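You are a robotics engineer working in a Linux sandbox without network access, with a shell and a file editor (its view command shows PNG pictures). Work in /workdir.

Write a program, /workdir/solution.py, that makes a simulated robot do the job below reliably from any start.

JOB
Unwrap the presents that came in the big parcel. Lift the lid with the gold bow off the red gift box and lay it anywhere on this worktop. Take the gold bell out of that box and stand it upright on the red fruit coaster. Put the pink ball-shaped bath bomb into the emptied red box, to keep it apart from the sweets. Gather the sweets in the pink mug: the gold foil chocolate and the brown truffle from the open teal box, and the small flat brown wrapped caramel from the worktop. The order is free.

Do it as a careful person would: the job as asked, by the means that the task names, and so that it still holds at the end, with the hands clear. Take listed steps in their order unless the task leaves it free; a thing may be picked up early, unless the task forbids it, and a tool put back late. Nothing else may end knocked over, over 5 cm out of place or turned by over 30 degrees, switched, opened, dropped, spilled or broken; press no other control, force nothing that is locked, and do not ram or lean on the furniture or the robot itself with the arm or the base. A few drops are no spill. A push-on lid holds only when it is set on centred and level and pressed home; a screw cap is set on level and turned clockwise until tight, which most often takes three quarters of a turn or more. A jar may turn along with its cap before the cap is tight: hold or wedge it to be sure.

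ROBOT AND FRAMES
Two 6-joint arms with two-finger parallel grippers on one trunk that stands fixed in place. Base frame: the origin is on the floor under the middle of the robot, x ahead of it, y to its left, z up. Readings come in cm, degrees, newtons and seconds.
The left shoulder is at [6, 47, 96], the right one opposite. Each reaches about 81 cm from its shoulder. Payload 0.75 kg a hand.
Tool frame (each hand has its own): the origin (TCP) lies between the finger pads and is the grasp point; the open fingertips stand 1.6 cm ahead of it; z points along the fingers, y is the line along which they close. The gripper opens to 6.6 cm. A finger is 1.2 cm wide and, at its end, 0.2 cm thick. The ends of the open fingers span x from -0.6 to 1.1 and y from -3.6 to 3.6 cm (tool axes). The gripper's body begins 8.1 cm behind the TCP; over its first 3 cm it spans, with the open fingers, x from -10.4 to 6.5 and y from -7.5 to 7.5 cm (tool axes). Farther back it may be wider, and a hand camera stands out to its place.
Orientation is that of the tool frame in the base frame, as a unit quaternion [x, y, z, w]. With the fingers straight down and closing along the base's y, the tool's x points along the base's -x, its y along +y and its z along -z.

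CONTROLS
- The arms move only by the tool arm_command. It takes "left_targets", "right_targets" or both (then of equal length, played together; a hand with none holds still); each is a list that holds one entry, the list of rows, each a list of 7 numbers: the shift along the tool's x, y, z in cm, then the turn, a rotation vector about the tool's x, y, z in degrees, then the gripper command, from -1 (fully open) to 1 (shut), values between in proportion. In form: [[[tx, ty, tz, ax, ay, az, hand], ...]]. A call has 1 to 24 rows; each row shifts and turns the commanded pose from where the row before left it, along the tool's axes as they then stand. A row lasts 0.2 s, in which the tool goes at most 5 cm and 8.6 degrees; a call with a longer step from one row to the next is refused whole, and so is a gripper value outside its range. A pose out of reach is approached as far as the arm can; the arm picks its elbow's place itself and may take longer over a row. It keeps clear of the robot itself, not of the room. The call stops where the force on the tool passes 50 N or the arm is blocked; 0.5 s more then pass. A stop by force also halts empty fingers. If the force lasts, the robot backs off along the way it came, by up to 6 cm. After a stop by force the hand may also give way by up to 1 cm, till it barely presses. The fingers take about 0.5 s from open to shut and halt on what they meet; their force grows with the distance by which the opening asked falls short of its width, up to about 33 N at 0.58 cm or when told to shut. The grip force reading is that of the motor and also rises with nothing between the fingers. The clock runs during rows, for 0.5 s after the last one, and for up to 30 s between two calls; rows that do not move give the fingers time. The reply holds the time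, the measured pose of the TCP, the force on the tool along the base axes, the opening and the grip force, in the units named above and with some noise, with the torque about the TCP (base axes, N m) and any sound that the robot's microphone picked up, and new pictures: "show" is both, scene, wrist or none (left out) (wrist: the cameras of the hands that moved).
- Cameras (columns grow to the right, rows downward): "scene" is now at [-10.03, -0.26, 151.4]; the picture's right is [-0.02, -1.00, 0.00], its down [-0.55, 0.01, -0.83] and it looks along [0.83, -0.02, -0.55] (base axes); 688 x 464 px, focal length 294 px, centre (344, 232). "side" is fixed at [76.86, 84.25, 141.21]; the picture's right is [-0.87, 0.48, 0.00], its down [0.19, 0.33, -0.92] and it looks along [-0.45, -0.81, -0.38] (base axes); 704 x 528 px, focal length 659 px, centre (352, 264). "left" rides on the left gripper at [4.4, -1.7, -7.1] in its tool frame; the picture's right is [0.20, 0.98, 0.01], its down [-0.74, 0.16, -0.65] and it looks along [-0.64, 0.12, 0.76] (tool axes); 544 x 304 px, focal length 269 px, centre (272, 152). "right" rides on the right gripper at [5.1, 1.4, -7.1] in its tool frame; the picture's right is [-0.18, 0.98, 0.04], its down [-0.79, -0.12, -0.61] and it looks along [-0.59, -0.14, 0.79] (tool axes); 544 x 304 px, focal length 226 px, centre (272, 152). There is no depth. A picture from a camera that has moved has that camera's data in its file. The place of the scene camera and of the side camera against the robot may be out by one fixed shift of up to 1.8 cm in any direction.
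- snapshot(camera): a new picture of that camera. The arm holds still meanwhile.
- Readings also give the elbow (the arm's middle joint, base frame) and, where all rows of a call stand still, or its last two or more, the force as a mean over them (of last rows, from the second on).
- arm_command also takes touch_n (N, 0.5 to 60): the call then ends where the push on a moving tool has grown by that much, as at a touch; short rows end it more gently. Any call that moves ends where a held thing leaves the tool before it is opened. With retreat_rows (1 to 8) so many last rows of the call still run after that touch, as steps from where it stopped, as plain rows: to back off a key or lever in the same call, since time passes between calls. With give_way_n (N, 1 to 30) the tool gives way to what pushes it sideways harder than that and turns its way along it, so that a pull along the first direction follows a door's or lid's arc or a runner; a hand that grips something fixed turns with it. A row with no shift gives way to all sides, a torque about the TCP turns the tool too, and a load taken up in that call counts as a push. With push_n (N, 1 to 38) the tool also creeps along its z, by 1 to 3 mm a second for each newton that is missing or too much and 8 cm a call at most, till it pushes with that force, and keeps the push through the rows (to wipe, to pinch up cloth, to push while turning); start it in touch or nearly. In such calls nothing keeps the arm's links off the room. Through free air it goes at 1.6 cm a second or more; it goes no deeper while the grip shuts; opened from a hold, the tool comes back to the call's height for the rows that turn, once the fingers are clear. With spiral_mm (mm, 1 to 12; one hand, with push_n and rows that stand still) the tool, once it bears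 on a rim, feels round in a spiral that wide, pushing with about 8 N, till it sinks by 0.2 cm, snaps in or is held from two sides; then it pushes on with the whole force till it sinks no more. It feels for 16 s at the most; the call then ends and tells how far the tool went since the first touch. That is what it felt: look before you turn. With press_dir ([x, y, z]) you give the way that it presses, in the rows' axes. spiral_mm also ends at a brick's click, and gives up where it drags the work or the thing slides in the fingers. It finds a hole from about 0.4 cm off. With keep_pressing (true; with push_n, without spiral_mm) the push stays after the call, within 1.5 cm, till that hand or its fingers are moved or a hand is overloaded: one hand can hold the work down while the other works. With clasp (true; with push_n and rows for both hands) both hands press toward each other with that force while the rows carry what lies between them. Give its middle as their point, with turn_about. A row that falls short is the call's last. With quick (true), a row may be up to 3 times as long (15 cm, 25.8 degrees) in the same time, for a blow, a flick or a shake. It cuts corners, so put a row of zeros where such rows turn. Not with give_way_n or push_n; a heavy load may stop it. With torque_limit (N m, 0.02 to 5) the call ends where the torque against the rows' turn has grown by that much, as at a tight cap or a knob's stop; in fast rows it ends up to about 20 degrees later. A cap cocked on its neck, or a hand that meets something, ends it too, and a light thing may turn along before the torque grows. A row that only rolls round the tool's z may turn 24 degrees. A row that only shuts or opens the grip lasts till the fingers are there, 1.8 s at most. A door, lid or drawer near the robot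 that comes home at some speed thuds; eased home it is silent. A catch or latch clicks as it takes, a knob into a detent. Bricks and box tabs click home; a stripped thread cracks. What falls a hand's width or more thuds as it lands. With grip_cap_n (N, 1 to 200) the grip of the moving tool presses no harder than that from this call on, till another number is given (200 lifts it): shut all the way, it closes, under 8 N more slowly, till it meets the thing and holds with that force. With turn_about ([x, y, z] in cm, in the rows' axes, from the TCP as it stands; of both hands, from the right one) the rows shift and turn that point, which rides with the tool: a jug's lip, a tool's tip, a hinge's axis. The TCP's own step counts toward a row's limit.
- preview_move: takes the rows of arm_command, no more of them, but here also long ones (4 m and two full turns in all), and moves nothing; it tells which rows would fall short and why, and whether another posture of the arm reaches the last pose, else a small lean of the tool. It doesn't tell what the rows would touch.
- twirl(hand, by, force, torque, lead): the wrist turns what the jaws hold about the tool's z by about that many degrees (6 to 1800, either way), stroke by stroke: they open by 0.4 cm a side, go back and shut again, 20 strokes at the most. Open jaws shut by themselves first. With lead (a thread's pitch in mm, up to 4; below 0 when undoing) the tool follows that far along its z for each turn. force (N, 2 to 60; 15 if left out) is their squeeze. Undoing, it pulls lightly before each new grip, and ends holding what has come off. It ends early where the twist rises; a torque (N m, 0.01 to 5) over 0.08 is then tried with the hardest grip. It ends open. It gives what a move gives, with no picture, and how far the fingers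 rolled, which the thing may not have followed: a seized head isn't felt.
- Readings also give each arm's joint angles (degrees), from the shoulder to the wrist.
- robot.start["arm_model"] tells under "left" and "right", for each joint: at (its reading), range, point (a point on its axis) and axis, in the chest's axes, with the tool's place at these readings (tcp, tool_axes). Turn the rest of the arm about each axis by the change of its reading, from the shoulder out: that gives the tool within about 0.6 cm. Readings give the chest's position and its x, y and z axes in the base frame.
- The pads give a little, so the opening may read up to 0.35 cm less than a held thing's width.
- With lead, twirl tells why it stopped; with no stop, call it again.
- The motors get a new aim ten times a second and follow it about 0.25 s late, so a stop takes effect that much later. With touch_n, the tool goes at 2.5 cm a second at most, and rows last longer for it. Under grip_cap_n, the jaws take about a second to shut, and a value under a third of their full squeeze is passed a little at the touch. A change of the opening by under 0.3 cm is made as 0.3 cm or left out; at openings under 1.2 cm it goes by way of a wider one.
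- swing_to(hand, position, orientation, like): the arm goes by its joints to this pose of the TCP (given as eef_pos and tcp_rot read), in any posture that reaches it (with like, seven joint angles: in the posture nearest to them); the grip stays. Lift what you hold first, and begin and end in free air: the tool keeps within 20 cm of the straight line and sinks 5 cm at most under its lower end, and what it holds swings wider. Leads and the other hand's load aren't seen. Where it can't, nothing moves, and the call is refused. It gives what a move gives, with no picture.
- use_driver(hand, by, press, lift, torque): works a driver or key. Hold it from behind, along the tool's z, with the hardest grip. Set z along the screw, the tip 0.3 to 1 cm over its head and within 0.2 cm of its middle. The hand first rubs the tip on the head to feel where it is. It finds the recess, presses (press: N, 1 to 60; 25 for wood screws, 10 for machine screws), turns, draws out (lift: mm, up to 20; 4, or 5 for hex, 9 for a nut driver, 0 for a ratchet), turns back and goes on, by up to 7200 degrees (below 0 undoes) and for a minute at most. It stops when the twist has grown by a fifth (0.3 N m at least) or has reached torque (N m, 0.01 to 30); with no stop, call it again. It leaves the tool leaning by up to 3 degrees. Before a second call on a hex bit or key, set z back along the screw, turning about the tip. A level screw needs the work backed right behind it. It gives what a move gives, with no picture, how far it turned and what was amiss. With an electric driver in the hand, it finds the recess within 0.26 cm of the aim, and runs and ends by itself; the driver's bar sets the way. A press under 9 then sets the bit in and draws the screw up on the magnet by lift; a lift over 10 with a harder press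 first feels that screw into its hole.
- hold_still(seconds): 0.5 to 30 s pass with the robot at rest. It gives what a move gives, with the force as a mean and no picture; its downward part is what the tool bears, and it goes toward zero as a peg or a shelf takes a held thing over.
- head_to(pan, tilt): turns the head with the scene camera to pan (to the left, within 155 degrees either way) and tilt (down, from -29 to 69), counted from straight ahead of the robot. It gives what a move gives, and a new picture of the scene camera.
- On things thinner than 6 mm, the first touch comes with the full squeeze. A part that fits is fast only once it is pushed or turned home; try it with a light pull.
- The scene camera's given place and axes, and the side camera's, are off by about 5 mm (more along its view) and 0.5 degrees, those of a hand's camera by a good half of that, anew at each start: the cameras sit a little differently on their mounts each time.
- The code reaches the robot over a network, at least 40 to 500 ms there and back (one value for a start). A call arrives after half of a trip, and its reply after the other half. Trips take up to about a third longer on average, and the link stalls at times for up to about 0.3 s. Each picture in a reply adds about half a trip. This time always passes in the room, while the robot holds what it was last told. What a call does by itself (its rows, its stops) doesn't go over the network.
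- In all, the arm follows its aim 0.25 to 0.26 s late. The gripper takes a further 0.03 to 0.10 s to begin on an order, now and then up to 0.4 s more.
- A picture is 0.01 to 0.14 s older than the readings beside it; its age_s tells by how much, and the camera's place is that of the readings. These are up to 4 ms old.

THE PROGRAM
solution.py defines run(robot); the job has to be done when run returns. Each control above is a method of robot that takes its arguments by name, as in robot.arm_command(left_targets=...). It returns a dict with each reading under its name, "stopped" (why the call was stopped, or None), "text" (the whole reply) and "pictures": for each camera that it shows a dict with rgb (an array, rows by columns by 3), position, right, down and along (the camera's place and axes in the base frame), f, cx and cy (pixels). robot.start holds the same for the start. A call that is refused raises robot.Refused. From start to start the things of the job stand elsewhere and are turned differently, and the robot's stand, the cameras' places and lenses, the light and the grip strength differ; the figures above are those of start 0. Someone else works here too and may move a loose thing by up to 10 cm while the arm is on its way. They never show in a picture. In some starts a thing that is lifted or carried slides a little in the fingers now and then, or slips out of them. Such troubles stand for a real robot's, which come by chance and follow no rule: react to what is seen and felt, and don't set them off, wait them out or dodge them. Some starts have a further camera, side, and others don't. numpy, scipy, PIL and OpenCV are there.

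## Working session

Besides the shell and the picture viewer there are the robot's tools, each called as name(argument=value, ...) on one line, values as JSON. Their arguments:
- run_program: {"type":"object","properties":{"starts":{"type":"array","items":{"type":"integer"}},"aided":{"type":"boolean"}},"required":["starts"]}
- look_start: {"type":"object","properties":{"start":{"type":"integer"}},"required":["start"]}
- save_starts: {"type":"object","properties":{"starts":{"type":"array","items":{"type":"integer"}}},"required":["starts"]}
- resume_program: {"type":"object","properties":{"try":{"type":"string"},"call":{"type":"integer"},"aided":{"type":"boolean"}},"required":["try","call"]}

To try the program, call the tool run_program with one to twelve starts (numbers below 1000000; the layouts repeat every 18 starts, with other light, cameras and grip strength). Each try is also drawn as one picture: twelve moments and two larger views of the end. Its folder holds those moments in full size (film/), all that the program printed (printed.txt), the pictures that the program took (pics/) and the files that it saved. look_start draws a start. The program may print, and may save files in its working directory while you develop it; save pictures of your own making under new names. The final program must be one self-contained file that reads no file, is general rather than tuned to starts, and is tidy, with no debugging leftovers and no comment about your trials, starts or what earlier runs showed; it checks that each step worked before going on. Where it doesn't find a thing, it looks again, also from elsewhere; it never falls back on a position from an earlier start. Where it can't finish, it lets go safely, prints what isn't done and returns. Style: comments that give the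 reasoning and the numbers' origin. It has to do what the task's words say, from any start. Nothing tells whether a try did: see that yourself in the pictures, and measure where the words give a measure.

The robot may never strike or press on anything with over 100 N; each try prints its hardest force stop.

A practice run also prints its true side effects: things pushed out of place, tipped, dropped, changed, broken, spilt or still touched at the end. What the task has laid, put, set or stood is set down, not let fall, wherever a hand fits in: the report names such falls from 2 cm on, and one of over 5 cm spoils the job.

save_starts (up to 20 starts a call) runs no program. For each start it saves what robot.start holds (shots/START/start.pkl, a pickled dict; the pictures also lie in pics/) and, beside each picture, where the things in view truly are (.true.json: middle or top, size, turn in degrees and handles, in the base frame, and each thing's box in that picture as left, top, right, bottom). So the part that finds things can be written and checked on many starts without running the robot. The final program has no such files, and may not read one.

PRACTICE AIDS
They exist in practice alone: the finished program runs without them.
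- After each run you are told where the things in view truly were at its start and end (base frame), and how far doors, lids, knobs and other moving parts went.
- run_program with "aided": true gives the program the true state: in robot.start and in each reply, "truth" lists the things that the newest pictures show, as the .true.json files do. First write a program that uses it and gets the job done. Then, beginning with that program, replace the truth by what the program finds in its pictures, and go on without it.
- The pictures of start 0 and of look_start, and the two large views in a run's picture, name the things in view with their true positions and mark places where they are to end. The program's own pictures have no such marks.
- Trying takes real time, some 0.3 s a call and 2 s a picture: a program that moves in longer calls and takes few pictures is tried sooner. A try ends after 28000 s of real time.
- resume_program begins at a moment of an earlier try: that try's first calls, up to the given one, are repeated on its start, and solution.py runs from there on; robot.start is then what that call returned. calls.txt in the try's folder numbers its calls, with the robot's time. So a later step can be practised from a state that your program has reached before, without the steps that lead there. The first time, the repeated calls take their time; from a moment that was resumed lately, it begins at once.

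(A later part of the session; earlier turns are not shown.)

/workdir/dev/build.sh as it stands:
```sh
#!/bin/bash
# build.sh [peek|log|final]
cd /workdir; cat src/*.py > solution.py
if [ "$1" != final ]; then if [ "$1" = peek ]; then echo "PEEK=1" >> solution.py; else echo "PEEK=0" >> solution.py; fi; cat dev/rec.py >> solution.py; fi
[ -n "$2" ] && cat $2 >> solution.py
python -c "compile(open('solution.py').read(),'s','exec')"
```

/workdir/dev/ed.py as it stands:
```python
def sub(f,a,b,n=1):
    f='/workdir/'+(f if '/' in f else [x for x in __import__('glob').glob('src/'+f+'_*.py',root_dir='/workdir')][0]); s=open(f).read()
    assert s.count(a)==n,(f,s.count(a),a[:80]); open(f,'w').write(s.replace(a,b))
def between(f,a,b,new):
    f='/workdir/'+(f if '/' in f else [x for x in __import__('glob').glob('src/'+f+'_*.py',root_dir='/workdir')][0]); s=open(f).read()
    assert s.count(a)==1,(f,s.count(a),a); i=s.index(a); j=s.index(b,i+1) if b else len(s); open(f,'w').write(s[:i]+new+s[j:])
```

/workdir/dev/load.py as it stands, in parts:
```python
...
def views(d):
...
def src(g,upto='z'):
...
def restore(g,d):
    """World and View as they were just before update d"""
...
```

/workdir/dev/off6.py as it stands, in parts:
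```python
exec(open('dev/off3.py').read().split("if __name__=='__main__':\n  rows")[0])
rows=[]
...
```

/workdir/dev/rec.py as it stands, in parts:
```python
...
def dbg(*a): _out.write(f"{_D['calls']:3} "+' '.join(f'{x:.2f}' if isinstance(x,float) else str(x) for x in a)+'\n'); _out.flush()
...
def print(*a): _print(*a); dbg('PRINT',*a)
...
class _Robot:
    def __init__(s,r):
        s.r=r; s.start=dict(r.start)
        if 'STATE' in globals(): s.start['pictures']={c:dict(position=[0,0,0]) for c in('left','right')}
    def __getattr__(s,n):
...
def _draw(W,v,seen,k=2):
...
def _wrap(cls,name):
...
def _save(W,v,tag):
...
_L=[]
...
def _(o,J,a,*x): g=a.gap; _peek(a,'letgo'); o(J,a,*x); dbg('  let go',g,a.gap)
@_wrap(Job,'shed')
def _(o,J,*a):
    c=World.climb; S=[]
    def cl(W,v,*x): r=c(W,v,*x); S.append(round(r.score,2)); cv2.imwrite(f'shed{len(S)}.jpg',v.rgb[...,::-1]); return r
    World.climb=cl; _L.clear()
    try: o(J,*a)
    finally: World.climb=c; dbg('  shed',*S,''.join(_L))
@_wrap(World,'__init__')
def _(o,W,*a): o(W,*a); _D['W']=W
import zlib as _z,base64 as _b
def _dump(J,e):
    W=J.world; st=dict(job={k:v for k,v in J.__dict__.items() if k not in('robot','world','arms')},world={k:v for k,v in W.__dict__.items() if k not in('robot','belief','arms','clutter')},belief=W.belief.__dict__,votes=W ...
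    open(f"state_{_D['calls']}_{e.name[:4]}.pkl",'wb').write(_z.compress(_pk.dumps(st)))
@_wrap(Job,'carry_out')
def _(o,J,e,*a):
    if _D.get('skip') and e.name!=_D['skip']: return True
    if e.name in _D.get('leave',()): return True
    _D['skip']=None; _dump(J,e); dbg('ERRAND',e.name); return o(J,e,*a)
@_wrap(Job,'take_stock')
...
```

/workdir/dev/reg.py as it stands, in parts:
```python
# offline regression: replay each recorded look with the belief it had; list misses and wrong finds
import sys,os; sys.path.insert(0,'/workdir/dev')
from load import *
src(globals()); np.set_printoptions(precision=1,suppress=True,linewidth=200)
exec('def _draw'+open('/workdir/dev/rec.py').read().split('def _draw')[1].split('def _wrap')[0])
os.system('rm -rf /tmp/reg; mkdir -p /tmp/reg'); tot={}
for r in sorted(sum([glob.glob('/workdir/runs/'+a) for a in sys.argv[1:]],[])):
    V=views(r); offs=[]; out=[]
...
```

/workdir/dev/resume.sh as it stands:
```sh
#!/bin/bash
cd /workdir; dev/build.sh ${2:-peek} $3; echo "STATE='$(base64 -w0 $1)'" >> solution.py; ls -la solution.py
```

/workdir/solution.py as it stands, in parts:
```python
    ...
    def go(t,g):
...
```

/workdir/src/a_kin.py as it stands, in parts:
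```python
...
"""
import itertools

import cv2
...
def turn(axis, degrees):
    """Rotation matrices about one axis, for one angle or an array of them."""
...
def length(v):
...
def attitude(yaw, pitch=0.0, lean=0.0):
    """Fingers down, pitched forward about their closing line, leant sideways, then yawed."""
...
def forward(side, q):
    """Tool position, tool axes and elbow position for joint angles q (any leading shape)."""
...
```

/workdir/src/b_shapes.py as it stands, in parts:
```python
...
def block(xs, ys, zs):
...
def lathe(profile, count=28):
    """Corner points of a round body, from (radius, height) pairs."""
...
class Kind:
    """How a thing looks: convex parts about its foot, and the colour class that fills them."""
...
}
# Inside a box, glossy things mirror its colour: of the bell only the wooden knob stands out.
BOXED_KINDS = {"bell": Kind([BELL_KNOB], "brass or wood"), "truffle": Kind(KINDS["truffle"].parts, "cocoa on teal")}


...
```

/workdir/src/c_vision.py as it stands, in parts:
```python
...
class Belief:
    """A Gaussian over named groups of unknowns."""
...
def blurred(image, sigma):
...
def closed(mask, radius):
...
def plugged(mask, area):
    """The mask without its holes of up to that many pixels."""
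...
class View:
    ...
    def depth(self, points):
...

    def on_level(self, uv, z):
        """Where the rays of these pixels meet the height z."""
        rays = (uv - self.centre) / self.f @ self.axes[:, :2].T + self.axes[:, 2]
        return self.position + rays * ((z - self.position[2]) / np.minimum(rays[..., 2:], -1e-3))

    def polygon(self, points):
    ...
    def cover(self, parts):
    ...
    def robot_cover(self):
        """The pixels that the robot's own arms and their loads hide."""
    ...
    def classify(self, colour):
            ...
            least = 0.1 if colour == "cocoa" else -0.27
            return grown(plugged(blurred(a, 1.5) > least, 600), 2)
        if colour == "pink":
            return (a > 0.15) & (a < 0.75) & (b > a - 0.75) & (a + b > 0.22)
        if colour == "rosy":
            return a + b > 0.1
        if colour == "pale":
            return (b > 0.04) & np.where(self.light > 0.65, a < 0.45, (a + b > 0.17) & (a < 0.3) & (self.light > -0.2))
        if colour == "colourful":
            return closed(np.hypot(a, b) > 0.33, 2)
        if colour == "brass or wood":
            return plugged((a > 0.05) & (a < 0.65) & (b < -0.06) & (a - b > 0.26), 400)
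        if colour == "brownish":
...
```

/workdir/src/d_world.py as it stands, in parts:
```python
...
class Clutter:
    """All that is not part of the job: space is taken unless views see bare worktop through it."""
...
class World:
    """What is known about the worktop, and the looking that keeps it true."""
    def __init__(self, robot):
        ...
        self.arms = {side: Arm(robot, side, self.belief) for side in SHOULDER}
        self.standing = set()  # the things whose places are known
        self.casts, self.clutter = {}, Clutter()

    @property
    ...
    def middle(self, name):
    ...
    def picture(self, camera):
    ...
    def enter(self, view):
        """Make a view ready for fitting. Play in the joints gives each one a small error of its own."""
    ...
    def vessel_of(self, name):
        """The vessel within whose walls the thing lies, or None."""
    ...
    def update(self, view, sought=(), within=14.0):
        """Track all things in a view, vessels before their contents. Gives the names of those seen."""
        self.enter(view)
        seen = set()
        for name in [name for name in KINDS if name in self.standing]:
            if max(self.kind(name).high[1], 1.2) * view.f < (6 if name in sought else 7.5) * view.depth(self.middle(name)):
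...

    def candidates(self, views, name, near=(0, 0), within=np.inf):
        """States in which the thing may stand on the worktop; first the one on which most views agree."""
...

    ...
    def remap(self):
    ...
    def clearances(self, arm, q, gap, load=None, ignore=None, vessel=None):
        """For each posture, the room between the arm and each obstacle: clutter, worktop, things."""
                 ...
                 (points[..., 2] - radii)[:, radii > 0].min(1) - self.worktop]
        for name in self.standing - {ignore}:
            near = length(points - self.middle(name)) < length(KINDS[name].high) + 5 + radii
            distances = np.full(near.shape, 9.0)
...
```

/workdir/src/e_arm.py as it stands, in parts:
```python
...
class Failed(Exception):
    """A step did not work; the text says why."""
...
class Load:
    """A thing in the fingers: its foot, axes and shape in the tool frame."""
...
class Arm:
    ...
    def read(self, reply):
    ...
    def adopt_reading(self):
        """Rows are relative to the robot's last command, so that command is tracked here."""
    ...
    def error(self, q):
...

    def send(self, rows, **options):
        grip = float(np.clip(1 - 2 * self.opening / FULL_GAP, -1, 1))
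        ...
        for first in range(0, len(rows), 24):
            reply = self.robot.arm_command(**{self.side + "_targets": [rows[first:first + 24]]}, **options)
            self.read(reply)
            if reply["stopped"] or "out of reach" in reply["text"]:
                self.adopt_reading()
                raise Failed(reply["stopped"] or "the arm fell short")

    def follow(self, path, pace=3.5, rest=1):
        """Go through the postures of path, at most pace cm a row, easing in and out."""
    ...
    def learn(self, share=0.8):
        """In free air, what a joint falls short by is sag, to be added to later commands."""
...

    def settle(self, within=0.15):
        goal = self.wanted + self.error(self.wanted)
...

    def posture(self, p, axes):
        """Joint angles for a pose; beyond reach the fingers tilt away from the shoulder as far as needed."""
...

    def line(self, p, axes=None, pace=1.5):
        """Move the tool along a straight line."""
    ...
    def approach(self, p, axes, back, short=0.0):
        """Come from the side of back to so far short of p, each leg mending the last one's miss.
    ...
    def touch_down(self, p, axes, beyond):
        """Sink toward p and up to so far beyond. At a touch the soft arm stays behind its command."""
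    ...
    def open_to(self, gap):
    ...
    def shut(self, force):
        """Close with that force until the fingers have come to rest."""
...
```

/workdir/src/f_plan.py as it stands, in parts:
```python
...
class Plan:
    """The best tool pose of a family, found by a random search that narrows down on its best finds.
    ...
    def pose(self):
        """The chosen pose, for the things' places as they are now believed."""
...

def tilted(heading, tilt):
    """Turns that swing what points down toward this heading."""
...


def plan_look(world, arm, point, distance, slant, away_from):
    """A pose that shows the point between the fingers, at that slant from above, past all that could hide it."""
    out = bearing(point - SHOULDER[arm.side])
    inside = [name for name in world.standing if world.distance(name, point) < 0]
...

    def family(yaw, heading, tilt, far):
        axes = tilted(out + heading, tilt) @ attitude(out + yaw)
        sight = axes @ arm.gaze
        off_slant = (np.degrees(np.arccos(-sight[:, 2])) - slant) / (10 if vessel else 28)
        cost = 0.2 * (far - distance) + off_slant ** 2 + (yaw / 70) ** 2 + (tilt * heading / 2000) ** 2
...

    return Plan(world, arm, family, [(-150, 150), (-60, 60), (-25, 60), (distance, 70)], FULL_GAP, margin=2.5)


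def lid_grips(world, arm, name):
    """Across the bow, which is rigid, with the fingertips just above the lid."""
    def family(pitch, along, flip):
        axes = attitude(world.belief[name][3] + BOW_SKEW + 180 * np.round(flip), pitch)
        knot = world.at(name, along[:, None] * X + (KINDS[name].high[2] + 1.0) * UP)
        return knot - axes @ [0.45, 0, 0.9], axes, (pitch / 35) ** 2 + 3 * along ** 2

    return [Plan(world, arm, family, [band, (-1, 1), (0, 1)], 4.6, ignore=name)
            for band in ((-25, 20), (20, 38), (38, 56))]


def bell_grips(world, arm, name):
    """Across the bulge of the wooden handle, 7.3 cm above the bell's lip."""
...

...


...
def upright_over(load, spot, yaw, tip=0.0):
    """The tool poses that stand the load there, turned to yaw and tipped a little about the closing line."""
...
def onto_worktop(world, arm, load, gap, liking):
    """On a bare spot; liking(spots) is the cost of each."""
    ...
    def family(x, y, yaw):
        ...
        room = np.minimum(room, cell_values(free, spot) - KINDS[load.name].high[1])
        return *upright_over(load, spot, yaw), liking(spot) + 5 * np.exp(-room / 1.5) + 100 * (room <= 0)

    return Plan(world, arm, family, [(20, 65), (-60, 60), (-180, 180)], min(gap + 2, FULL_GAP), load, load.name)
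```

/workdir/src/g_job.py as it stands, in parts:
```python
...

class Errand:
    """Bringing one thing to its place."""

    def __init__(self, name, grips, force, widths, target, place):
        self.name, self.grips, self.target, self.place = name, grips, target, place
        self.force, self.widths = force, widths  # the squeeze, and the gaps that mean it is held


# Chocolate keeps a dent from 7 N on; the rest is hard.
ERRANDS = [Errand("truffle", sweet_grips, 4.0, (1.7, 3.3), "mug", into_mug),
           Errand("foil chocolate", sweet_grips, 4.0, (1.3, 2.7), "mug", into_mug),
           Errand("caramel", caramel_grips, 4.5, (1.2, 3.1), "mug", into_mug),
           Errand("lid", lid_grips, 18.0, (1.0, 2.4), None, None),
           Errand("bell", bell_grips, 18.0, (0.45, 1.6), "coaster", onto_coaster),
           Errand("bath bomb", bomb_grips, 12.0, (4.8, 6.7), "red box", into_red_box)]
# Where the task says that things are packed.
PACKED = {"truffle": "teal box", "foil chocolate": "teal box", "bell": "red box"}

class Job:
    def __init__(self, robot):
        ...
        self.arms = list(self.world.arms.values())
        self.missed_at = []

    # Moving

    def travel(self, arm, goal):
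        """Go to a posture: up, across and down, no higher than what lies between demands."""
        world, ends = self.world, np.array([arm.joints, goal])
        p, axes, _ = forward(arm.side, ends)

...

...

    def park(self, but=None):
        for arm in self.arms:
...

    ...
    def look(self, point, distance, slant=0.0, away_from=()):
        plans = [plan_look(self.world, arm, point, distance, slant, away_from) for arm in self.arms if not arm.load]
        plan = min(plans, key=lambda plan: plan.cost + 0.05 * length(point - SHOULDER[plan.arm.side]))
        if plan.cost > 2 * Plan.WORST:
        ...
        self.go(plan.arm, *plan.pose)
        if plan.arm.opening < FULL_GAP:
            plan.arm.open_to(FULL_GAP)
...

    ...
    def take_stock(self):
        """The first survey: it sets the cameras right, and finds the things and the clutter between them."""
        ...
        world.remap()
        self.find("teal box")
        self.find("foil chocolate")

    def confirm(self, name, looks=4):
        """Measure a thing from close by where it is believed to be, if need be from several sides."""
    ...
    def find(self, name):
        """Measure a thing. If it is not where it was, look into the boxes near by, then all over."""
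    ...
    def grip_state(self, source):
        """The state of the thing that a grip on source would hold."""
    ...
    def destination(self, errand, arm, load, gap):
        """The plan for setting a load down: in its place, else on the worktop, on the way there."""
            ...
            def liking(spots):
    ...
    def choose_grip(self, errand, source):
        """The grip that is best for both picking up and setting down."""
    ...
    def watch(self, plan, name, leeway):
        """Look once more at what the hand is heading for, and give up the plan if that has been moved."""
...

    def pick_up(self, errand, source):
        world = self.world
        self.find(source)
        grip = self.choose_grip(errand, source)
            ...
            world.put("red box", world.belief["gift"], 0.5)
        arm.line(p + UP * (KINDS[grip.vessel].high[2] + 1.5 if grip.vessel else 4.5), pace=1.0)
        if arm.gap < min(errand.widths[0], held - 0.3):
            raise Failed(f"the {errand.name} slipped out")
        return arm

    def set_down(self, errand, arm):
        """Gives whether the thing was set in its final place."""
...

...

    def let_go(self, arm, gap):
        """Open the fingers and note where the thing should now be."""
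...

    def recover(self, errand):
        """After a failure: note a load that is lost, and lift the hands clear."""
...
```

```bash
cd /workdir && cat > /tmp/e.py <<'E'
from ed import *
sub('b','''# Inside a box, glossy things mirror its colour: of the bell only the wooden knob stands out.
BOXED_KINDS = {"bell": Kind([BELL_KNOB], "brass or wood"), "truffle": Kind(KINDS["truffle"].parts, "cocoa on teal")}
''','''# Inside a box, glossy things mirror its colour (of the bell only the knob stands out), and its floor glares.
BOXED_KINDS = {"bell": Kind([BELL_KNOB], "brass or wood"),
               "truffle": Kind(KINDS["truffle"].parts, "cocoa on teal"),
               "bath bomb": Kind(KINDS["bath bomb"].parts, "pale on red")}
''')
sub('c','''        if colour == "colourful":''','''        if colour == "pale on red":
            return plugged(closed((blurred(b - a, 2) > 0.08) & (self.light > 0), 4), 600)
        if colour == "colourful":''')
between('f','def lid_grips','def bell_grips','''def lid_grips(world, arm, name):
    """Across one of the bow's two stiff loops, which stand 1.8 cm high; the knot is too low for a firm hold."""
    def family(pitch, along, loop, flip):
        axes = attitude(world.belief[name][3] + BOW_SKEW + 180 * np.round(flip), pitch)
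        spot = (np.sign(loop) * along)[:, None] * turn(UP, BOW_SKEW)[:, 0] + (KINDS[name].high[2] + 1.1) * UP
        return world.at(name, spot) - axes @ [0.45, 0, 0.9], axes, (pitch / 35) ** 2 + 3 * (along - 2.0) ** 2

    return [Plan(world, arm, family, [band, (1.8, 2.8), (-1, 1), (0, 1)], 4.6, ignore=name)
            for band in ((-25, 20), (20, 38), (38, 56))]


''')
sub('f','''        return *upright_over(load, spot, yaw), liking(spot) + 5 * np.exp(-room / 1.5) + 100 * (room <= 0)
''','''        cost = liking(spot) + 5 * np.exp(-room / 1.5) + 100 * (room <= 0) - 0.5 * np.cos(np.radians(yaw - load.state[3]))
        return *upright_over(load, spot, yaw), cost
''')
sub('f','''def tilted(heading, tilt):''','''def plan_route(world, arm, goal):
    """The postures on the way to goal: the joints turn evenly, and the hand rises over what lies between.

    The way is tried at many heights, and the cheapest course through that grid is found step by step.
    A load goes low, where a slip does least harm; an empty hand gives things a wide berth.
    """
    p, axes, _ = forward(arm.side, np.array([arm.joints, goal]))
    levels = np.sort(np.r_[p[:, 2], world.worktop + np.arange(3, 40, 1.5)])
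    first, last = np.searchsorted(levels, p[:, 2])
    q = np.linspace(*([arm.posture(np.r_[p[i, :2], z], axes[i]) for z in levels] for i in (0, 1)), 30)
    q = arm.bounded(q)
    p, axes, _ = forward(arm.side, q)
    lowest = arm.load.points if arm.load else block((0, 1), (-3.4, 3.4), (TIP,))
    height = p[..., 2] + (axes[..., 2, :] @ lowest.T).min(-1) - world.worktop
    rooms = world.clearances(arm, q.reshape(-1, 6), arm.gap, arm.load).reshape(-1, *height.shape)
    # The clutter map errs on the large side, so it must not outweigh a thing that is surely there.
    rooms = np.array([np.maximum(rooms[0], 0), *np.maximum([*rooms[1:], height], -1)])
    # With these weights a load keeps some 3 cm from everything, and an empty hand 5 cm.
    if arm.load:
        rate = 1 + 50 * np.exp(-rooms / 0.7).sum(0) + 0.2 * np.abs(height)
    else:
        rate = 1 + 50 * np.exp(-rooms / 1.0).sum(0) + 0.1 * np.maximum(15 - height, 0)
    across, upward = (length(np.diff(p, axis=i)) + np.abs(np.diff(q, axis=i)).max(-1) / 5 for i in (0, 1))
    climbs = np.cumsum(np.pad(upward * (rate[:, 1:] + rate[:, :-1]), ((0, 0), (1, 0))), 1)
    strides = np.pad(across * (rate[1:] + rate[:-1]), ((1, 0), (0, 0)))
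    totals, origins = np.where(np.arange(len(levels)) == first, 0, np.inf), []
    for stride, climb in zip(strides, climbs):
        options = (totals + stride)[:, None] + np.abs(climb[:, None] - climb)
        totals = options.min(0)
        origins.append(options.argmin(0))
    route = []
    for postures, origin in zip(q[::-1], origins[::-1]):
        route += [postures[round(k)] for k in np.linspace(last, origin[last], abs(last - origin[last]) + 1)]
        last = origin[last]
    return route[::-1]


def tilted(heading, tilt):''')
between('e','    def settle(','    def posture(','')
sub('e','''    def send(self, rows''','''    def bounded(self, q):
        """The nearest postures that the joints can take; on the way they may pass their bounds a little."""
        offsets = self.belief[self.side][:6]
        return np.clip(q, JOINT_LOW - 2.5 + offsets, JOINT_HIGH + 2.5 + offsets)

    def send(self, rows''')
between('g','    def travel(self, arm, goal):','    def park(','''    def travel(self, arm, goal):
        arm.follow(plan_route(self.world, arm, goal), pace=2.5 if arm.load else 3.5, rest=2)

''')
E
PYTHONPATH=dev python /tmp/e.py
cat > dev/route.py <<'E'
# offline: plan each errand of recorded states and print the carried route's heights
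import sys,zlib,time; sys.path.insert(0,'/workdir/dev')
from load import *
src(globals()); np.set_printoptions(precision=1,suppress=True,linewidth=220)
def job(f):
    st=pickle.loads(zlib.decompress(open(f,'rb').read())); J=Job.__new__(Job); W=World.__new__(World); J.world=W
    J.__dict__.update(st['job']); W.__dict__.update(st['world']); W.belief=Belief(); W.belief.__dict__.update(st['belief']); W.clutter=Clutter(); W.clutter.votes=st['votes'].astype(np.float32); W.remap(); W.arms={}
    for s in SHOULDER:
        a=Arm.__new__(Arm); a.__dict__.update(st['arms'][s]); a.belief=W.belief; a.load=None; W.arms[s]=a
    J.arms=list(W.arms.values()); return J,W,[e for e in ERRANDS if e.name==st['errand']][0]
if __name__=='__main__':
  for f in sorted(sum([glob.glob('/workdir/runs/'+a) for a in sys.argv[1:]],[])):
    J,W,e=job(f); source='gift' if e.name=='lid' else e.name
    if source not in W.standing:
        if e.name!='bell': continue
        W.put('bell',np.r_[W.at('red box')[:2],.4,0,1,1],.1)
    g=J.choose_grip(e,source); a=g.arm; p,ax=g.pose; a.load=Load(e.name,J.grip_state(source),W.worktop,p,ax); W.standing.discard(source)
    if source=='gift': W.put('red box',W.belief['gift'],.5)
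    a.gap=.9*e.widths[1]; q=a.posture(p+UP*(KINDS[g.vessel].high[2]+1.5 if g.vessel else 4),ax); a.motors=q-a.error(q)
    pl,final=J.destination(e,a,a.load,a.gap); p,ax=pl.pose; low=(p+a.load.points@ax.T)[:,2].min()-W.worktop
    rise=KINDS[pl.vessel].high[2]+2-low if pl.vessel else 3
    t=time.time(); r=np.array(plan_route(W,a,a.posture(p+(rise+1.5)*UP,ax))); t=time.time()-t
    P,A,_=forward(a.side,r); h=P[:,2]+(A[:,2]@a.load.points.T).min(1)-W.worktop; s=np.r_[0,np.cumsum(length(np.diff(P,axis=0)))]
    rm=W.clearances(a,r,a.gap,a.load)
    print(f.split('start')[1].split('/')[0],e.name[:4],final,'%.1fs cost %.1f'%(t,g.cost),P[0,:2].round(),P[-1,:2].round(),'room %.1f %.1f'%(rm[0].min(),rm[1:].min()),'h',*np.interp(np.arange(0,s[-1],3),s,h).round().astype(int))
E
python dev/route.py '015_*/state*_lid.pkl' '015_*/state*_b*.pkl' '015_*/state*_cara.pkl'
```

```text
0 lid True 0.0s cost 1.6 [46. -6.] [ 40. -25.] room 1.5 1.7 h 11 14 16 17 17 17 17 16 14 13 11 8 5
0 bell True 0.0s cost 6.2 [45. -4.] [61.  5.] room 4.5 1.6 h 11 14 13 13 13 13 11 9 6 6 5
0 bath True 0.0s cost 0.7 [ 43. -37.] [45. -4.] room 2.7 3.1 h 4 5 6 7 7 7 7 7 8 11 12 13 14 14 14
0 cara True 0.0s cost 0.5 [42. 34.] [56. 26.] room 8.2 3.4 h 4 5 6 7 10 11 11 12 13 14
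10 lid True 0.0s cost 1.2 [54. 11.] [46. 46.] room 4.5 1.8 h 12 13 14 14 14 14 14 13 11 11 11 11 11 11 10 8 5
10 bell True 0.0s cost 3.7 [54. 10.] [69. 22.] room 4.7 1.8 h 12 14 13 13 13 13 13 11 8 6 5
10 bath False 0.0s cost 0.1 [ 52. -30.] [45. -9.] room 5.2 5.0 h 4 4 4 4 4 4 4 4
10 cara True 0.0s cost 0.6 [53. 49.] [69. 35.] room 1.7 2.6 h 4 4 5 5 4 5 8 11 10 12 13 13
11 cara True 0.0s cost 1.0 [43. 53.] [49. 36.] room 2.2 3.4 h 4 7 9 9 10 8 10 10 11 12 13
11 lid True 0.0s cost 0.1 [42. 12.] [33. 45.] room 5.9 1.8 h 12 12 13 13 13 14 14 14 14 13 13 12 12 9 6
11 bell True 0.0s cost 0.6 [42. 10.] [59. 20.] room 5.0 1.8 h 12 13 13 13 13 13 12 9 7 5 5
11 bath True 0.0s cost 3.8 [ 34. -21.] [42. 11.] room 3.7 2.6 h 4 5 4 4 5 5 6 8 10 11 12 12 12 13 13 14
2 lid True 0.0s cost 2.5 [41.  1.] [ 39. -21.] room 1.4 1.7 h 11 14 16 16 17 17 17 17 16 15 14 11 8 5
2 bell True 0.0s cost 0.7 [40.  3.] [59. 15.] room 4.5 1.7 h 11 13 13 13 13 12 10 7 5 5 5
2 bath True 0.0s cost 0.1 [ 30. -35.] [38.  4.] room 2.8 3.3 h 4 4 5 8 9 12 14 14 15 15 15 15 15 14 13 13 13 13 13
2 cara True 0.0s cost 0.6 [38. 45.] [53. 29.] room 3.6 3.4 h 4 4 6 5 6 6 9 12 13 14 14 14
3 cara True 0.0s cost 0.7 [39. 49.] [56. 46.] room 4.2 3.1 h 4 4 5 4 7 10 13 13 14 14 14
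3 lid True 0.0s cost 1.2 [50. 15.] [48. -5.] room 1.5 1.8 h 12 12 12 12 12 12 12 11 9 6
3 bell True 0.0s cost 1.7 [51. 13.] [68. 30.] room 4.9 1.9 h 12 13 13 12 12 12 11 9 6 5 5 5
3 bath False 0.0s cost 0.6 [ 52. -20.] [39.  7.] room 5.3 2.2 h 4 4 4 4 4 4 4 6 9 11 12 12 12 11 8 5
5 cara True 0.1s cost 2.1 [51. 17.] [56.  6.] room 2.4 3.4 h 4 7 9 11 12 12 11 12 13
5 lid True 0.0s cost 0.1 [ 44. -24.] [ 38. -43.] room 1.5 1.8 h 12 14 14 14 14 14 14 14 11 8 5
5 bell True 0.0s cost 5.3 [ 43. -22.] [65. -7.] room 9.8 1.8 h 12 13 13 13 13 13 12 10 8 6 5 5
5 bath True 0.0s cost 5.3 [ 36. -66.] [ 43. -23.] room 2.3 3.5 h 4 4 6 6 9 12 15 18 20 23 24 26 26 26 26 26 26 26 26 26 25 23 20 17 15 14 13
6 lid True 0.1s cost 1.2 [47. 14.] [42. -9.] room 1.5 1.8 h 12 13 13 13 13 13 12 11 11 9 8 5
6 bell True 0.0s cost 2.2 [48. 11.] [64. 22.] room 3.6 1.9 h 12 13 13 13 12 12 11 9 7 5
6 bath False 0.0s cost 6.5 [ 42. -29.] [36.  6.] room 5.5 2.0 h 4 5 5 5 6 8 9 9 9 9 9 10 11 11 11 9 6
6 cara True 0.0s cost 1.1 [40. 46.] [52. 53.] room 8.0 3.4 h 4 4 5 8 11 12 12 13 14 14
7 lid True 0.0s cost 1.7 [43.  2.] [ 38. -17.] room 1.7 1.7 h 11 14 16 16 17 17 17 16 15 14 11 8 5
7 bell True 0.0s cost 3.9 [43.  5.] [66. 15.] room 2.8 1.9 h 12 14 14 14 14 13 13 11 9 7 6 4 5 4
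7 bath True 0.0s cost 0.1 [ 29. -28.] [41.  4.] room 4.7 3.3 h 4 5 5 6 6 8 8 8 8 8 11 13 13 13 13
7 cara True 0.0s cost 1.9 [40. 37.] [46. 45.] room 5.9 2.0 h 4 7 10 11 12 12 13 14
```

```bash
cd /workdir && cat > /tmp/e.py <<'E'
from ed import *
sub('a','import itertools\n','import contextlib\nimport itertools\n')
sub('c','''    def on_level(self, uv, z):
        """Where the rays of these pixels meet the height z."""
        rays = (uv - self.centre) / self.f @ self.axes[:, :2].T + self.axes[:, 2]
        return self.position + rays * ((z - self.position[2]) / np.minimum(rays[..., 2:], -1e-3))
''','''    def clearest_gaze(self):
        """The line of sight, in a hand's own frame, that passes farthest from its fingers and load."""
        room = ndimage.distance_transform_edt(np.pad(~self.robot_cover(), 1))
        row, column = np.unravel_index(room.argmax(), room.shape)
        ray = self.given[1] @ np.r_[[column, row] - self.centre, self.f]
        return ray / length(ray)
''')
sub('d','''        self.standing = set()  # the things whose places are known
''','''        self.standing = set()  # the things whose places are known
        self.seen = set()  # those measured in the latest view
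''')
sub('d','''        seen = set()
        for name in [name''','''        self.seen = seen = set()
        for name in [name''')
sub('d','''    def candidates(self''','''    def sweets_in_mug(self, view):
        """How many square cm inside the mug are redder, and how many yellower, than its white lining."""
        self.enter(view)
        mouth = view.cover([self.at("mug", lathe([(MUG_RADIUS - 0.8, MUG_HEIGHT)]))]) & view.clear
        if not mouth.any():
            return np.zeros(2)
        lining = mouth & (view.light >= np.median(view.light[mouth]))
        a, b = (blurred(tint, 1.5)[mouth] - np.median(tint[lining]) for tint in (view.redness, view.blueness))
        return np.array([np.sum(a > 0.11), np.sum(b < -0.35)]) * (view.depth(self.at("mug", 2 * UP)) / view.f) ** 2

    def candidates(self''')
sub('d','''        for name in self.standing - {ignore}:
            near''','''        for name in self.standing - {ignore, load and load.name}:
            near''')
sub('e','''            reply = self.robot.arm_command(**{self.side + "_targets": [rows[first:first + 24]]}, **options)
''','''            try:
                reply = self.robot.arm_command(**{self.side + "_targets": [rows[first:first + 24]]}, **options)
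            except self.robot.Refused as refusal:
                self.adopt_reading()
                raise Failed(str(refusal)) from refusal
''')
sub('f','''    """A pose that shows the point between the fingers, at that slant from above, past all that could hide it."""
''','''    """A pose that shows the point at that slant from above, past the fingers and all else that could hide it."""
    gaze = world.picture(arm.side).clearest_gaze() if arm.load else arm.gaze
''')
sub('f','''        sight = axes @ arm.gaze
''','''        sight = axes @ gaze
''')
sub('f','''    return Plan(world, arm, family, [(-150, 150), (-60, 60), (-25, 60), (distance, 70)], FULL_GAP, margin=2.5)
''','''    bounds = [(-150, 150), (-60, 60), (-25, 60), (distance, 70)]
    return Plan(world, arm, family, bounds, FULL_GAP, arm.load, margin=2.5)
''')
between('g','class Errand:','# Where the task says','''class Errand:
    """Bringing one thing to its place."""

    def __init__(self, name, grips, force, widths, target=None, place=None, after=()):
        self.name, self.grips, self.target, self.place = name, grips, target, place
        self.force, self.widths = force, widths  # the squeeze, and the gaps that mean it is held
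        self.after = set(after)  # what has to be done first


# Chocolate keeps a dent from 7 N on; the rest is hard. The caramel is the last into the mug, as it fills it.
ERRANDS = [Errand("truffle", sweet_grips, 4.0, (1.7, 3.3), "mug", into_mug),
           Errand("foil chocolate", sweet_grips, 4.0, (1.3, 2.7), "mug", into_mug),
           Errand("caramel", caramel_grips, 4.5, (1.2, 3.1), "mug", into_mug),
           Errand("lid", lid_grips, 18.0, (1.0, 2.4)),
           Errand("bell", bell_grips, 18.0, (0.45, 1.6), "coaster", onto_coaster, after=["lid"]),
           Errand("bath bomb", bomb_grips, 12.0, (4.8, 6.7), "red box", into_red_box, after=["bell"])]
''')
sub('g','''        self.missed_at = []
''','''        self.missed_at = []  # places where a thing was not seen just before the hand got there
        self.sweets = np.zeros(2)  # what the last look into the mug showed
        self.done = set()

    @property
    def carrier(self):
        """The arm that holds something, or None."""
        return next((arm for arm in self.arms if arm.load), None)
''')
sub('g','''        plans = [plan_look(self.world, arm, point, distance, slant, away_from) for arm in self.arms if not arm.load]
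''','''        arms = [self.carrier] if self.carrier else self.arms
        plans = [plan_look(self.world, arm, point, distance, slant, away_from) for arm in arms]
''')
sub('g','''        if plan.arm.opening < FULL_GAP:''','''        if not plan.arm.load and plan.arm.opening < FULL_GAP:''')
sub('g','''        self.find("teal box")
        self.find("foil chocolate")
''','''        with contextlib.suppress(Failed):
            # The fingers have to spare the truffle's neighbour. If it is missed here, its own errand seeks it again.
            self.find("teal box")
            self.find("foil chocolate")
''')
sub('g','''    def pick_up(self, errand, source):
        world = self.world
''','''    def pick_up(self, errand):
        world = self.world
        source = "gift" if errand.name == "lid" and "lid" not in world.belief.slots else errand.name
''')
sub('g','''if grip.vessel else 4.5), pace=1.0)''','''if grip.vessel else 4), pace=1.0)''')
sub('g','''            raise Failed(f"the {errand.name} slipped out")
        return arm
''','''            raise Failed(f"the {errand.name} slipped out")
''')
between('g','    def set_down(self','    def let_go(','''    def set_down(self, errand, plan, target=None):
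        """Bring the load to where the plan says, and let go of it if the target is still there."""
        world, arm, (p, axes) = self.world, plan.arm, plan.pose
        if plan.cost > Plan.WORST:
            raise Failed(f"there is no place for the {errand.name} within reach")
        lowest = (p + arm.load.points @ axes.T)[:, 2].min() - world.worktop
        rise = KINDS[plan.vessel].high[2] + 2 - lowest if plan.vessel else 3
        self.go(arm, p + (rise + 1.5) * UP, axes)
        arm.learn()
        arm.line(p + rise * UP, axes)
        arm.learn()
        if target:
            self.watch(plan, target, 0.8)
        p, axes = plan.pose
        if plan.vessel == "mug":
            arm.approach(p, axes, UP)
        elif arm.approach(p, axes, UP, 1.1):
            arm.touch_down(p, axes, 2.0)
        held = arm.gap
        if held < errand.widths[0]:
            raise Failed(f"the {errand.name} slipped out")
        if arm.pose[0][2] > p[2] + 2.5:
            raise Failed(f"the {errand.name} was held up above its place")
        if target == "mug":
            self.watch(plan, target, 1.5)
        self.let_go(arm, plan.gap)
        if held > FULL_GAP - 0.6:
            self.shed(arm, held)
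        arm.line(np.r_[arm.pose[0][:2], p[2] + (rise if plan.vessel else 4)], pace=1.0)
        if target == "mug":
            # In the mug the fingers could hardly open; what still clings to them drops now.
            arm.open_to(FULL_GAP)

    def shed(self, arm, held):
        """Make sure that a ball as wide as the open fingers stays behind when they rise."""
        p, axes = arm.pose
        for aside in (-2.2, 2.2, -3.0):
            arm.line(np.r_[arm.pose[0][:2], p[2] + 3], axes, pace=1.0)
            arm.open_to(held - 0.7)
            if arm.gap < held - 0.35:
                return
            arm.line(p, axes, pace=1.0)
            arm.open_to(FULL_GAP)
            # Behind their tips the fingers stand wider apart: there the ball comes loose, and they leave sideways.
            arm.line(p - 1.8 * UP, axes, pace=0.7)
            arm.line(p - 1.0 * UP + aside * axes[:, 0] * [1, 1, 0], axes, pace=0.7)

''')
between('g','    def recover(self',None,'''    def put_aside(self, errand):
        """Stand the load on the nearest bare spot."""
        arm = self.carrier
        here = arm.pose[0]
        self.set_down(errand, onto_worktop(self.world, arm, arm.load, arm.gap, lambda spots: 0.2 * length(spots - here)))

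    def recover(self, errand):
        """After a failure: note a load that is lost, and lift the hands clear."""
        if self.carrier:
            self.carrier.shut(errand.force)
            if self.carrier.gap < errand.widths[0]:
                self.let_go(self.carrier, 2.0)
        for arm in self.arms:
            if arm.pose[0][2] < self.world.worktop + 14:
                arm.line(np.r_[arm.pose[0][:2], self.world.worktop + 15], pace=1.0)

    def check(self, errand):
        """Look whether the thing has come to rest where it belongs."""
        world, name, target = self.world, errand.name, errand.target
        if target == "mug":
            world.standing.discard(name)
            self.find("mug")
            before, self.sweets = self.sweets, world.sweets_in_mug(self.look(world.middle("mug"), 21))
            # Of the smallest sweet some 3 square cm show.
            return (self.sweets - before).max() > 1
        self.find(name)
        if target and target not in world.seen:
            self.find(target)
        if target == "coaster":
            # So far off its middle, the bell's lip still rests on the coaster.
            return length((world.at(name) - world.at(target))[:2]) < 1.8
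        return world.vessel_of(name) == target

    def attempt(self, errand):
        """Go on with an errand from wherever it stands. True once it is done."""
        world, target, arm = self.world, errand.target, self.carrier
        seen = world.update(world.picture("scene"), world.standing)
        if arm is None:
            if target:
                self.find(target)
            self.pick_up(errand)
        # A hand can look past a slim load. If the target is not found so, the search needs free hands.
        elif target and not (arm.gap < 4 and self.confirm(target) or target in seen):
            self.put_aside(errand)
            return False
        arm = self.carrier
        plan, final = self.destination(errand, arm, arm.load, arm.gap)
        self.set_down(errand, plan, target if final else None)
        if final and not self.check(errand):
            raise Failed(f"the {errand.name} is not in its place")
        return final

    def carry_out(self, errand):
        """Try an errand until it works, and end with empty hands."""
        for _ in range(7):
            try:
                if self.attempt(errand):
                    self.done.add(errand.name)
                    return
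            except Failed as failure:
                print(f"{errand.name}: {failure}")
                with contextlib.suppress(Failed):
                    self.recover(errand)
                if isinstance(failure, Lost):
                    break
        with contextlib.suppress(Failed):
            if self.carrier:
                self.put_aside(errand)
        if self.carrier:
            # With no bare spot in reach, it is lowered onto whatever lies below.
            arm, (p, axes) = self.carrier, self.carrier.pose
            with contextlib.suppress(Failed):
                arm.touch_down(p, axes, p[2] - self.world.worktop)
            self.let_go(arm, arm.gap + 1)
            self.recover(errand)

    def work(self):
        self.take_stock()
        # What fails at first may work once the other things are out of the way.
        for errand in ERRANDS * 2:
            if errand.name not in self.done and errand.after <= self.done:
                self.carry_out(errand)
        self.park()


def run(robot):
    job = Job(robot)
    try:
        job.work()
    except Failed as failure:
        print("Stopped:", failure)
    for errand in ERRANDS:
        if errand.name not in job.done:
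            print(f"Not done: bringing the {errand.name} to the {errand.target or 'worktop'}.")
''')
# recorder
R='dev/rec.py'
between(R,"@_wrap(Job,'shed')","@_wrap(World,'__init__')","""@_wrap(Job,'shed')
def _(o,J,*a):
    _L.clear()
    try: o(J,*a)
    finally: dbg('  shed',a[1],a[0].gap,''.join(_L))
@_wrap(World,'sweets_in_mug')
def _(o,W,v):
    r=o(W,v); _D['n']+=1; _save(W,v,'inmug'); cv2.imwrite(f"v{_D['n']:02}.jpg",_draw(W,v,()),[1,80]); dbg(f"view{_D['n']}",'SWEETS',r); return r
_route=plan_route
def plan_route(W,a,goal):
    r=np.array(_route(W,a,goal)); rm=W.clearances(a,r,a.gap,a.load)
    if a.load or rm[1:,3:-3].size and rm[1:,3:-3].min()<1.5:
        P,A,_=forward(a.side,r); h=P[:,2]+((A[:,2]@a.load.points.T).min(1) if a.load else 0)-W.worktop; s=np.r_[0,np.cumsum(length(np.diff(P,axis=0)))]
        dbg('  route',bool(a.load),'room',rm[0].min(),rm[1:].min(),'h',*np.interp(np.arange(0,s[-1],5),s,h).round().astype(int))
    return r
""")
sub(R,"        s.r=r; s.start=dict(r.start)\n","        s.r=r; s.start=dict(r.start); s.Refused=r.Refused\n")
sub(R,"""    if _D.get('skip') and e.name!=_D['skip']: return True
    if e.name in _D.get('leave',()): return True
""","""    if _D.get('skip') and e.name!=_D['skip'] or e.name in _D.get('leave',()): return J.done.add(e.name)
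""")
E
PYTHONPATH=dev python /tmp/e.py && grep -n "on_level" src/*.py dev/*.py | head -3
cat > /tmp/mg.py <<'E'
import sys; sys.path.insert(0,'/workdir/dev')
from load import *
src(globals()); C={}; out=[]
for a in sys.argv[1:]:
    s,n=a.split(':'); r='015_start'+s
    if r not in C: C[r]={d['n']:d for d in views('/workdir/runs/'+r)}
    W,v=restore(globals(),C[r][int(n)]); out.append(str(W.sweets_in_mug(v).round(1)))
for i in range(0,len(out),3): print(' | '.join(out[i:i+3]))
E
python /tmp/mg.py 0:32 0:42 0:52 2:32 2:42 2:52 3:32 3:46 3:56 5:32 5:42 5:52 6:32 6:42 6:52 7:32 7:42 7:52 10:32 10:42 10:60 11:32 11:42 11:52
sed -n '/ERRAND bath/,$p' runs/014_start0/out.txt | grep -E "PLAN|shut|let go|letgo|touch" | head -12 | cut -c1-160
```

```text
[4.7 0. ] | [12.9  5.4] | [28.7  3.9]
[4.3 0. ] | [9.6 5.5] | [26.2  4.6]
[13.2  0. ] | [22.2  4.3] | [31.2  1.5]
[5.8 0.2] | [7.4 2.1] | [24.   0.9]
[8.7 0. ] | [12.5  4. ] | [26.4  0. ]
[8.4 0.1] | [11.1  5.4] | [24.5  0.3]
[7.1 0.5] | [10.2  3.2] | [16.3  0.3]
[8. 0.] | [10.4  2.5] | [19.8  2.3]
```

```bash
cd /workdir && for r in 009_start0 010_start0; do echo $r; sed -n '/PLAN bomb/,$p' runs/$r/out.txt | grep -E "PLAN|shut|let go|letgo|touch" | head -8 | cut -c1-160; done
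cat > /tmp/x.py <<'E'
@_wrap(Job,'work')
def _(o,J):
    o(J)
E
dev/resume.sh runs/015_start5/state_103_cara.pkl peek
```

```text
009_start0
010_start0
-rw-r--r-- 1 agent agent 664680 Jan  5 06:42 solution.pysed: can't read runs/009_start0/out.txt: No such file or directory
```

resume_program(try="015_start5", call=103, aided=true)

```text
start 5: the program ran to its end; ended at 469 s after 176 calls; force stops 0; side effects: none; picture: runs/017_start5/film.png
truly, at the start (base frame, cm): box lid middle [44.2, -21.7, 101.3], turned -96.0 degrees; fruit coaster middle [66.7, -5.6, 91.8], turned -17.0 degrees; wrapped caramel middle [52.1, 19.0, 92.6], turned -180.0 degrees; mug middle [53.5, 6.3, 96.4], turned 176.0 degrees; foil chocolate middle [44.4, -1.0, 92.9], turned -79.0 degrees; chocolate truffle middle [45.4, -4.9, 93.2], turned -79.0 degrees; bath bomb middle [36.8, -66.2, 94.4], turned -100.0 degrees; gift box middle [44.2, -21.7, 96.5], turned -96.0 degrees; front packing tape middle [52.5, -42.7, 100.2], turned -97.0 degrees; top packing tape middle [67.5, -44.5, 108.6], turned -97.0 degrees; gift box middle [44.9, -2.9, 94.8], turned -79.0 degrees; marker pen middle [60.7, -23.7, 92.5], turned -107.0 degrees
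truly, at the end (base frame, cm): box lid middle [38.4, -40.0, 93.8], turned -98.0 degrees; bell ornament middle [66.0, -6.4, 96.2], turned 19.0 degrees; fruit coaster middle [66.7, -5.6, 91.8], turned -17.0 degrees; wrapped caramel middle [55.2, 6.4, 95.7], turned -102.0 degrees; mug middle [53.5, 6.3, 96.4], turned 176.0 degrees; foil chocolate middle [56.9, 7.4, 93.3], turned 79.0 degrees; chocolate truffle middle [55.9, 4.8, 93.5], turned -131.0 degrees; bath bomb middle [43.7, -23.1, 95.1], turned -23.0 degrees; gift box middle [44.0, -21.7, 96.5], turned -97.0 degrees; front packing tape middle [52.5, -42.7, 100.2], turned -97.0 degrees; lid middle [28.1, -79.5, 114.8], turned 121.0 degrees; juice carton middle [28.1, -79.5, 103.3], turned 121.0 degrees; top packing tape middle [67.5, -44.5, 108.6], turned -97.0 degrees; brown parcel end middle [67.8, -41.8, 100.2], turned -97.0 degrees
truly, parts that move: top kitchen chest drawer slides from 0 (shut) to 585 (open) mm: 0 at the start, 0 to 0 on the way, 0 at the end; second kitchen chest drawer slides from 0 (shut) to 585 (open) mm: 0 at the start, 0 to 0 on the way, 0 at the end
```

```bash
cd /workdir; grep -vE '^ *[0-9]+ view[0-9]+ [lrs] ' runs/017_start5/out.txt | cut -c1-170; grep 'mug/\|s mug' runs/017_start5/out.txt | cut -c1-150; ls runs/010_start0 runs/008_start0 runs/014_start0 | grep -v jpg | tr '\n' ' '; tail -5 runs/010_start0/out.txt | cut -c1-150
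```

```text
103 ERRAND caramel
108 PLAN caramel_grips left [ -5.    1.2 180. ] cost 1.90 p [51.5 17.  93.7] q [-35  43  47   5  91  73] mug:1.1
114   approach True (1,0,4)(0,0,-3) off [-0.12 -0.39  4.8 ]
117   approach True (0,-1,4)(0,0,0) off [-0.01 -0.13  2.03]
121   approach True (0,0,2)(0,0,1)(0,0,1) off [-0.05  0.01 -0.1 ]
123   shut 2.65 3.30
124 view37 shut
125 PLAN into_mug left [-26.7  50.   -1.7   0.3  -0.4   9.1] cost 8.40 p [ 55.6   5.3 102.8] q [-44  30  66  20  36 -29] mug:1.1
125   route True room 2.81 3.40 h 4 9 11 12 13 13
136   approach True (0,0,-1)(0,0,1)(0,0,1)(0,0,-1)(0,-1,0)(-1,-1,-1)(0,0,2) off [-0.05 -0.01 -0.21]
138 view40 letgo
139   let go 2.65 3.05
145 view42 SWEETS [23.    1.41]
145 ERRAND lid
151 PLAN lid_grips right [ 0.1  2.  -0.1  0.4] cost 0.06 p [ 43.8 -23.8 103.9] q [ 32  17  72   0  92 -58] 
157   approach True (0,-1,2)(0,-1,0) off [0.03 0.05 4.49]
160   approach True (0,0,0)(0,0,0) off [-0.01 -0.04  2.  ]
164   approach True (0,0,0)(0,-1,0)(0,-1,0) off [ 0.    0.05 -0.03]
166   shut 1.47 17.90
167 view48 shut
168 PLAN onto_worktop right [ 38.  -40.7  82.3] cost 2.24 p [ 37.9 -42.2  96.2] q [  8  -4 113   0  70 -80] 
168   route True room 1.50 1.86 h 12 14 14 14 14 10 5
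172   approach True (0,0,1)(0,-1,-1) off [0.01 0.08 1.15]
178   touch_down True (0,-1,0)(0,0,-1)(0,0,0)(-1,0,-1)(-1,0,-3)(-2,0,-6) off [ 0.15  0.03 -0.02]
179 view49 letgo
180   let go 1.44 3.42
184 ERRAND bell
191 PLAN bell_grips right [-88.5  42.    0.9] cost 5.64 p [ 43.8 -21.9 100.5] q [ 46  39  51 -33 118 126] red box:0.5
198   approach True (-1,-1,-1)(0,0,2) off [-0.08  2.97  3.16]
201   approach True (0,0,0)(1,1,1) off [-0.11  1.28  1.34]
205   approach True (-1,-1,4)(-1,0,1)(0,0,-1) off [-0.02 -0.    0.05]
207   shut 1.26 14.70
208 view57 shut
209 PLAN onto_coaster right [121.2   9.   -0.5  -0.3] cost 7.67 p [ 65.   -7.3 101. ] q [34 46 43 -2 41  3] 
209   route True room 11.08 1.57 h 11 14 14 13 12 10 8 5 5 5
215   approach True (1,0,-2)(-1,0,1) off [ 0.05 -0.01  1.  ]
219   touch_down True (0,0,1)(0,1,2)(-1,0,-1)(-2,-1,-4) off [0.17 0.05 0.18]
220 view59 letgo
221   let go 1.26 3.26
225 ERRAND bath bomb
232 PLAN bomb_grips right [ 45.2  -0.3 -29.2] cost 5.14 p [ 36.  -66.   95.2] q [-27 -12 130 -15  35 -62] 
232   size [6.68 5.48]
238   approach True (0,-1,0)(-1,-1,1) off [-1.47  1.64  3.86]
241   approach True (0,0,1)(-1,-1,0) off [-0.59  0.77  1.76]
245   approach True (0,0,0)(0,0,0)(0,0,2) off [-0.03  0.04 -0.17]
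247   shut 6.15 11.90
248 view67 shut
249 PLAN into_red_box right [127.  -11.4   8.9  -0.   -1.8   1.1] cost 11.84 p [ 43.3 -23.6  96.5] q [ 37  24  77 -11  89 -90] red box:0.2
249   route True room 2.66 3.48 h 4 5 10 15 17 21 25 26 26 26 26 26 25 20 15 14
260   approach True (1,0,1)(0,-1,0)(1,0,0)(0,1,0)(0,1,-4)(0,-1,-2)(1,-1,0) off [-0.09  0.06  1.13]
268   touch_down True (0,0,0)(0,0,-1)(0,1,-1)(-1,1,0)(-1,1,0)(-1,1,-2)(-1,1,-4)(-1,1,-6) off [ 0.09 -0.07 -0.63]
269 view69 letgo
270   let go 6.15 6.59
272   shed 6.15 5.63 (0,0,3)
279 END clock 469.40 cpu 12.39 [-0.25 -0.06 -0.09 -0.82 -0.93  2.13 -0.09 -0.07  0.18 -0.35  0.38 -0.09  0.01 -0.    0.17  0.  ] [ 0.21  0.25 -0.39 -2.33  2.06 -4.28 -0.2
129 view38 s mug: GIFT0 TEAL0 MUG0 COAS0 BATH0 mug[-0.25 -0.49  0.09]
137 view39 s mug: GIFT0 TEAL0 MUG0 COAS0 BATH0 mug[-0.22 -0.47  0.09]
runs/008_start0: calls.txt film film.png out.txt pics printed.txt solution.py views.pkl  runs/010_start0: calls.txt film film.png out.txt pics printed.txt solution.py views.pkl  runs/014_start0: calls.txt film film.png fric.txt out.txt pics printed.txt solution.py views.pkl 337   hover False [ 0.  0. -0.]
337 PRINT bell: the bell is not where it was seen
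337 PRINT not done: bell
339 view116 l ['mug'] MUG0 mug[-0.63  0.51 -0.08]
340 END clock 773.80 cpu 59.46 [-0.12 -0.39  0.31  1.62  1.28  0.89  0.19  0.15  0.34 -0.33 -0.35  0.39  0.34 -0.06  0.04 -0.12] [ 1.09  0.38  0.14 -1
```

```bash
cd /workdir && dev/build.sh peek && mkdir -p bak/018 && cp src/*.py dev/rec.py bak/018/
```

```text
(no output)
```

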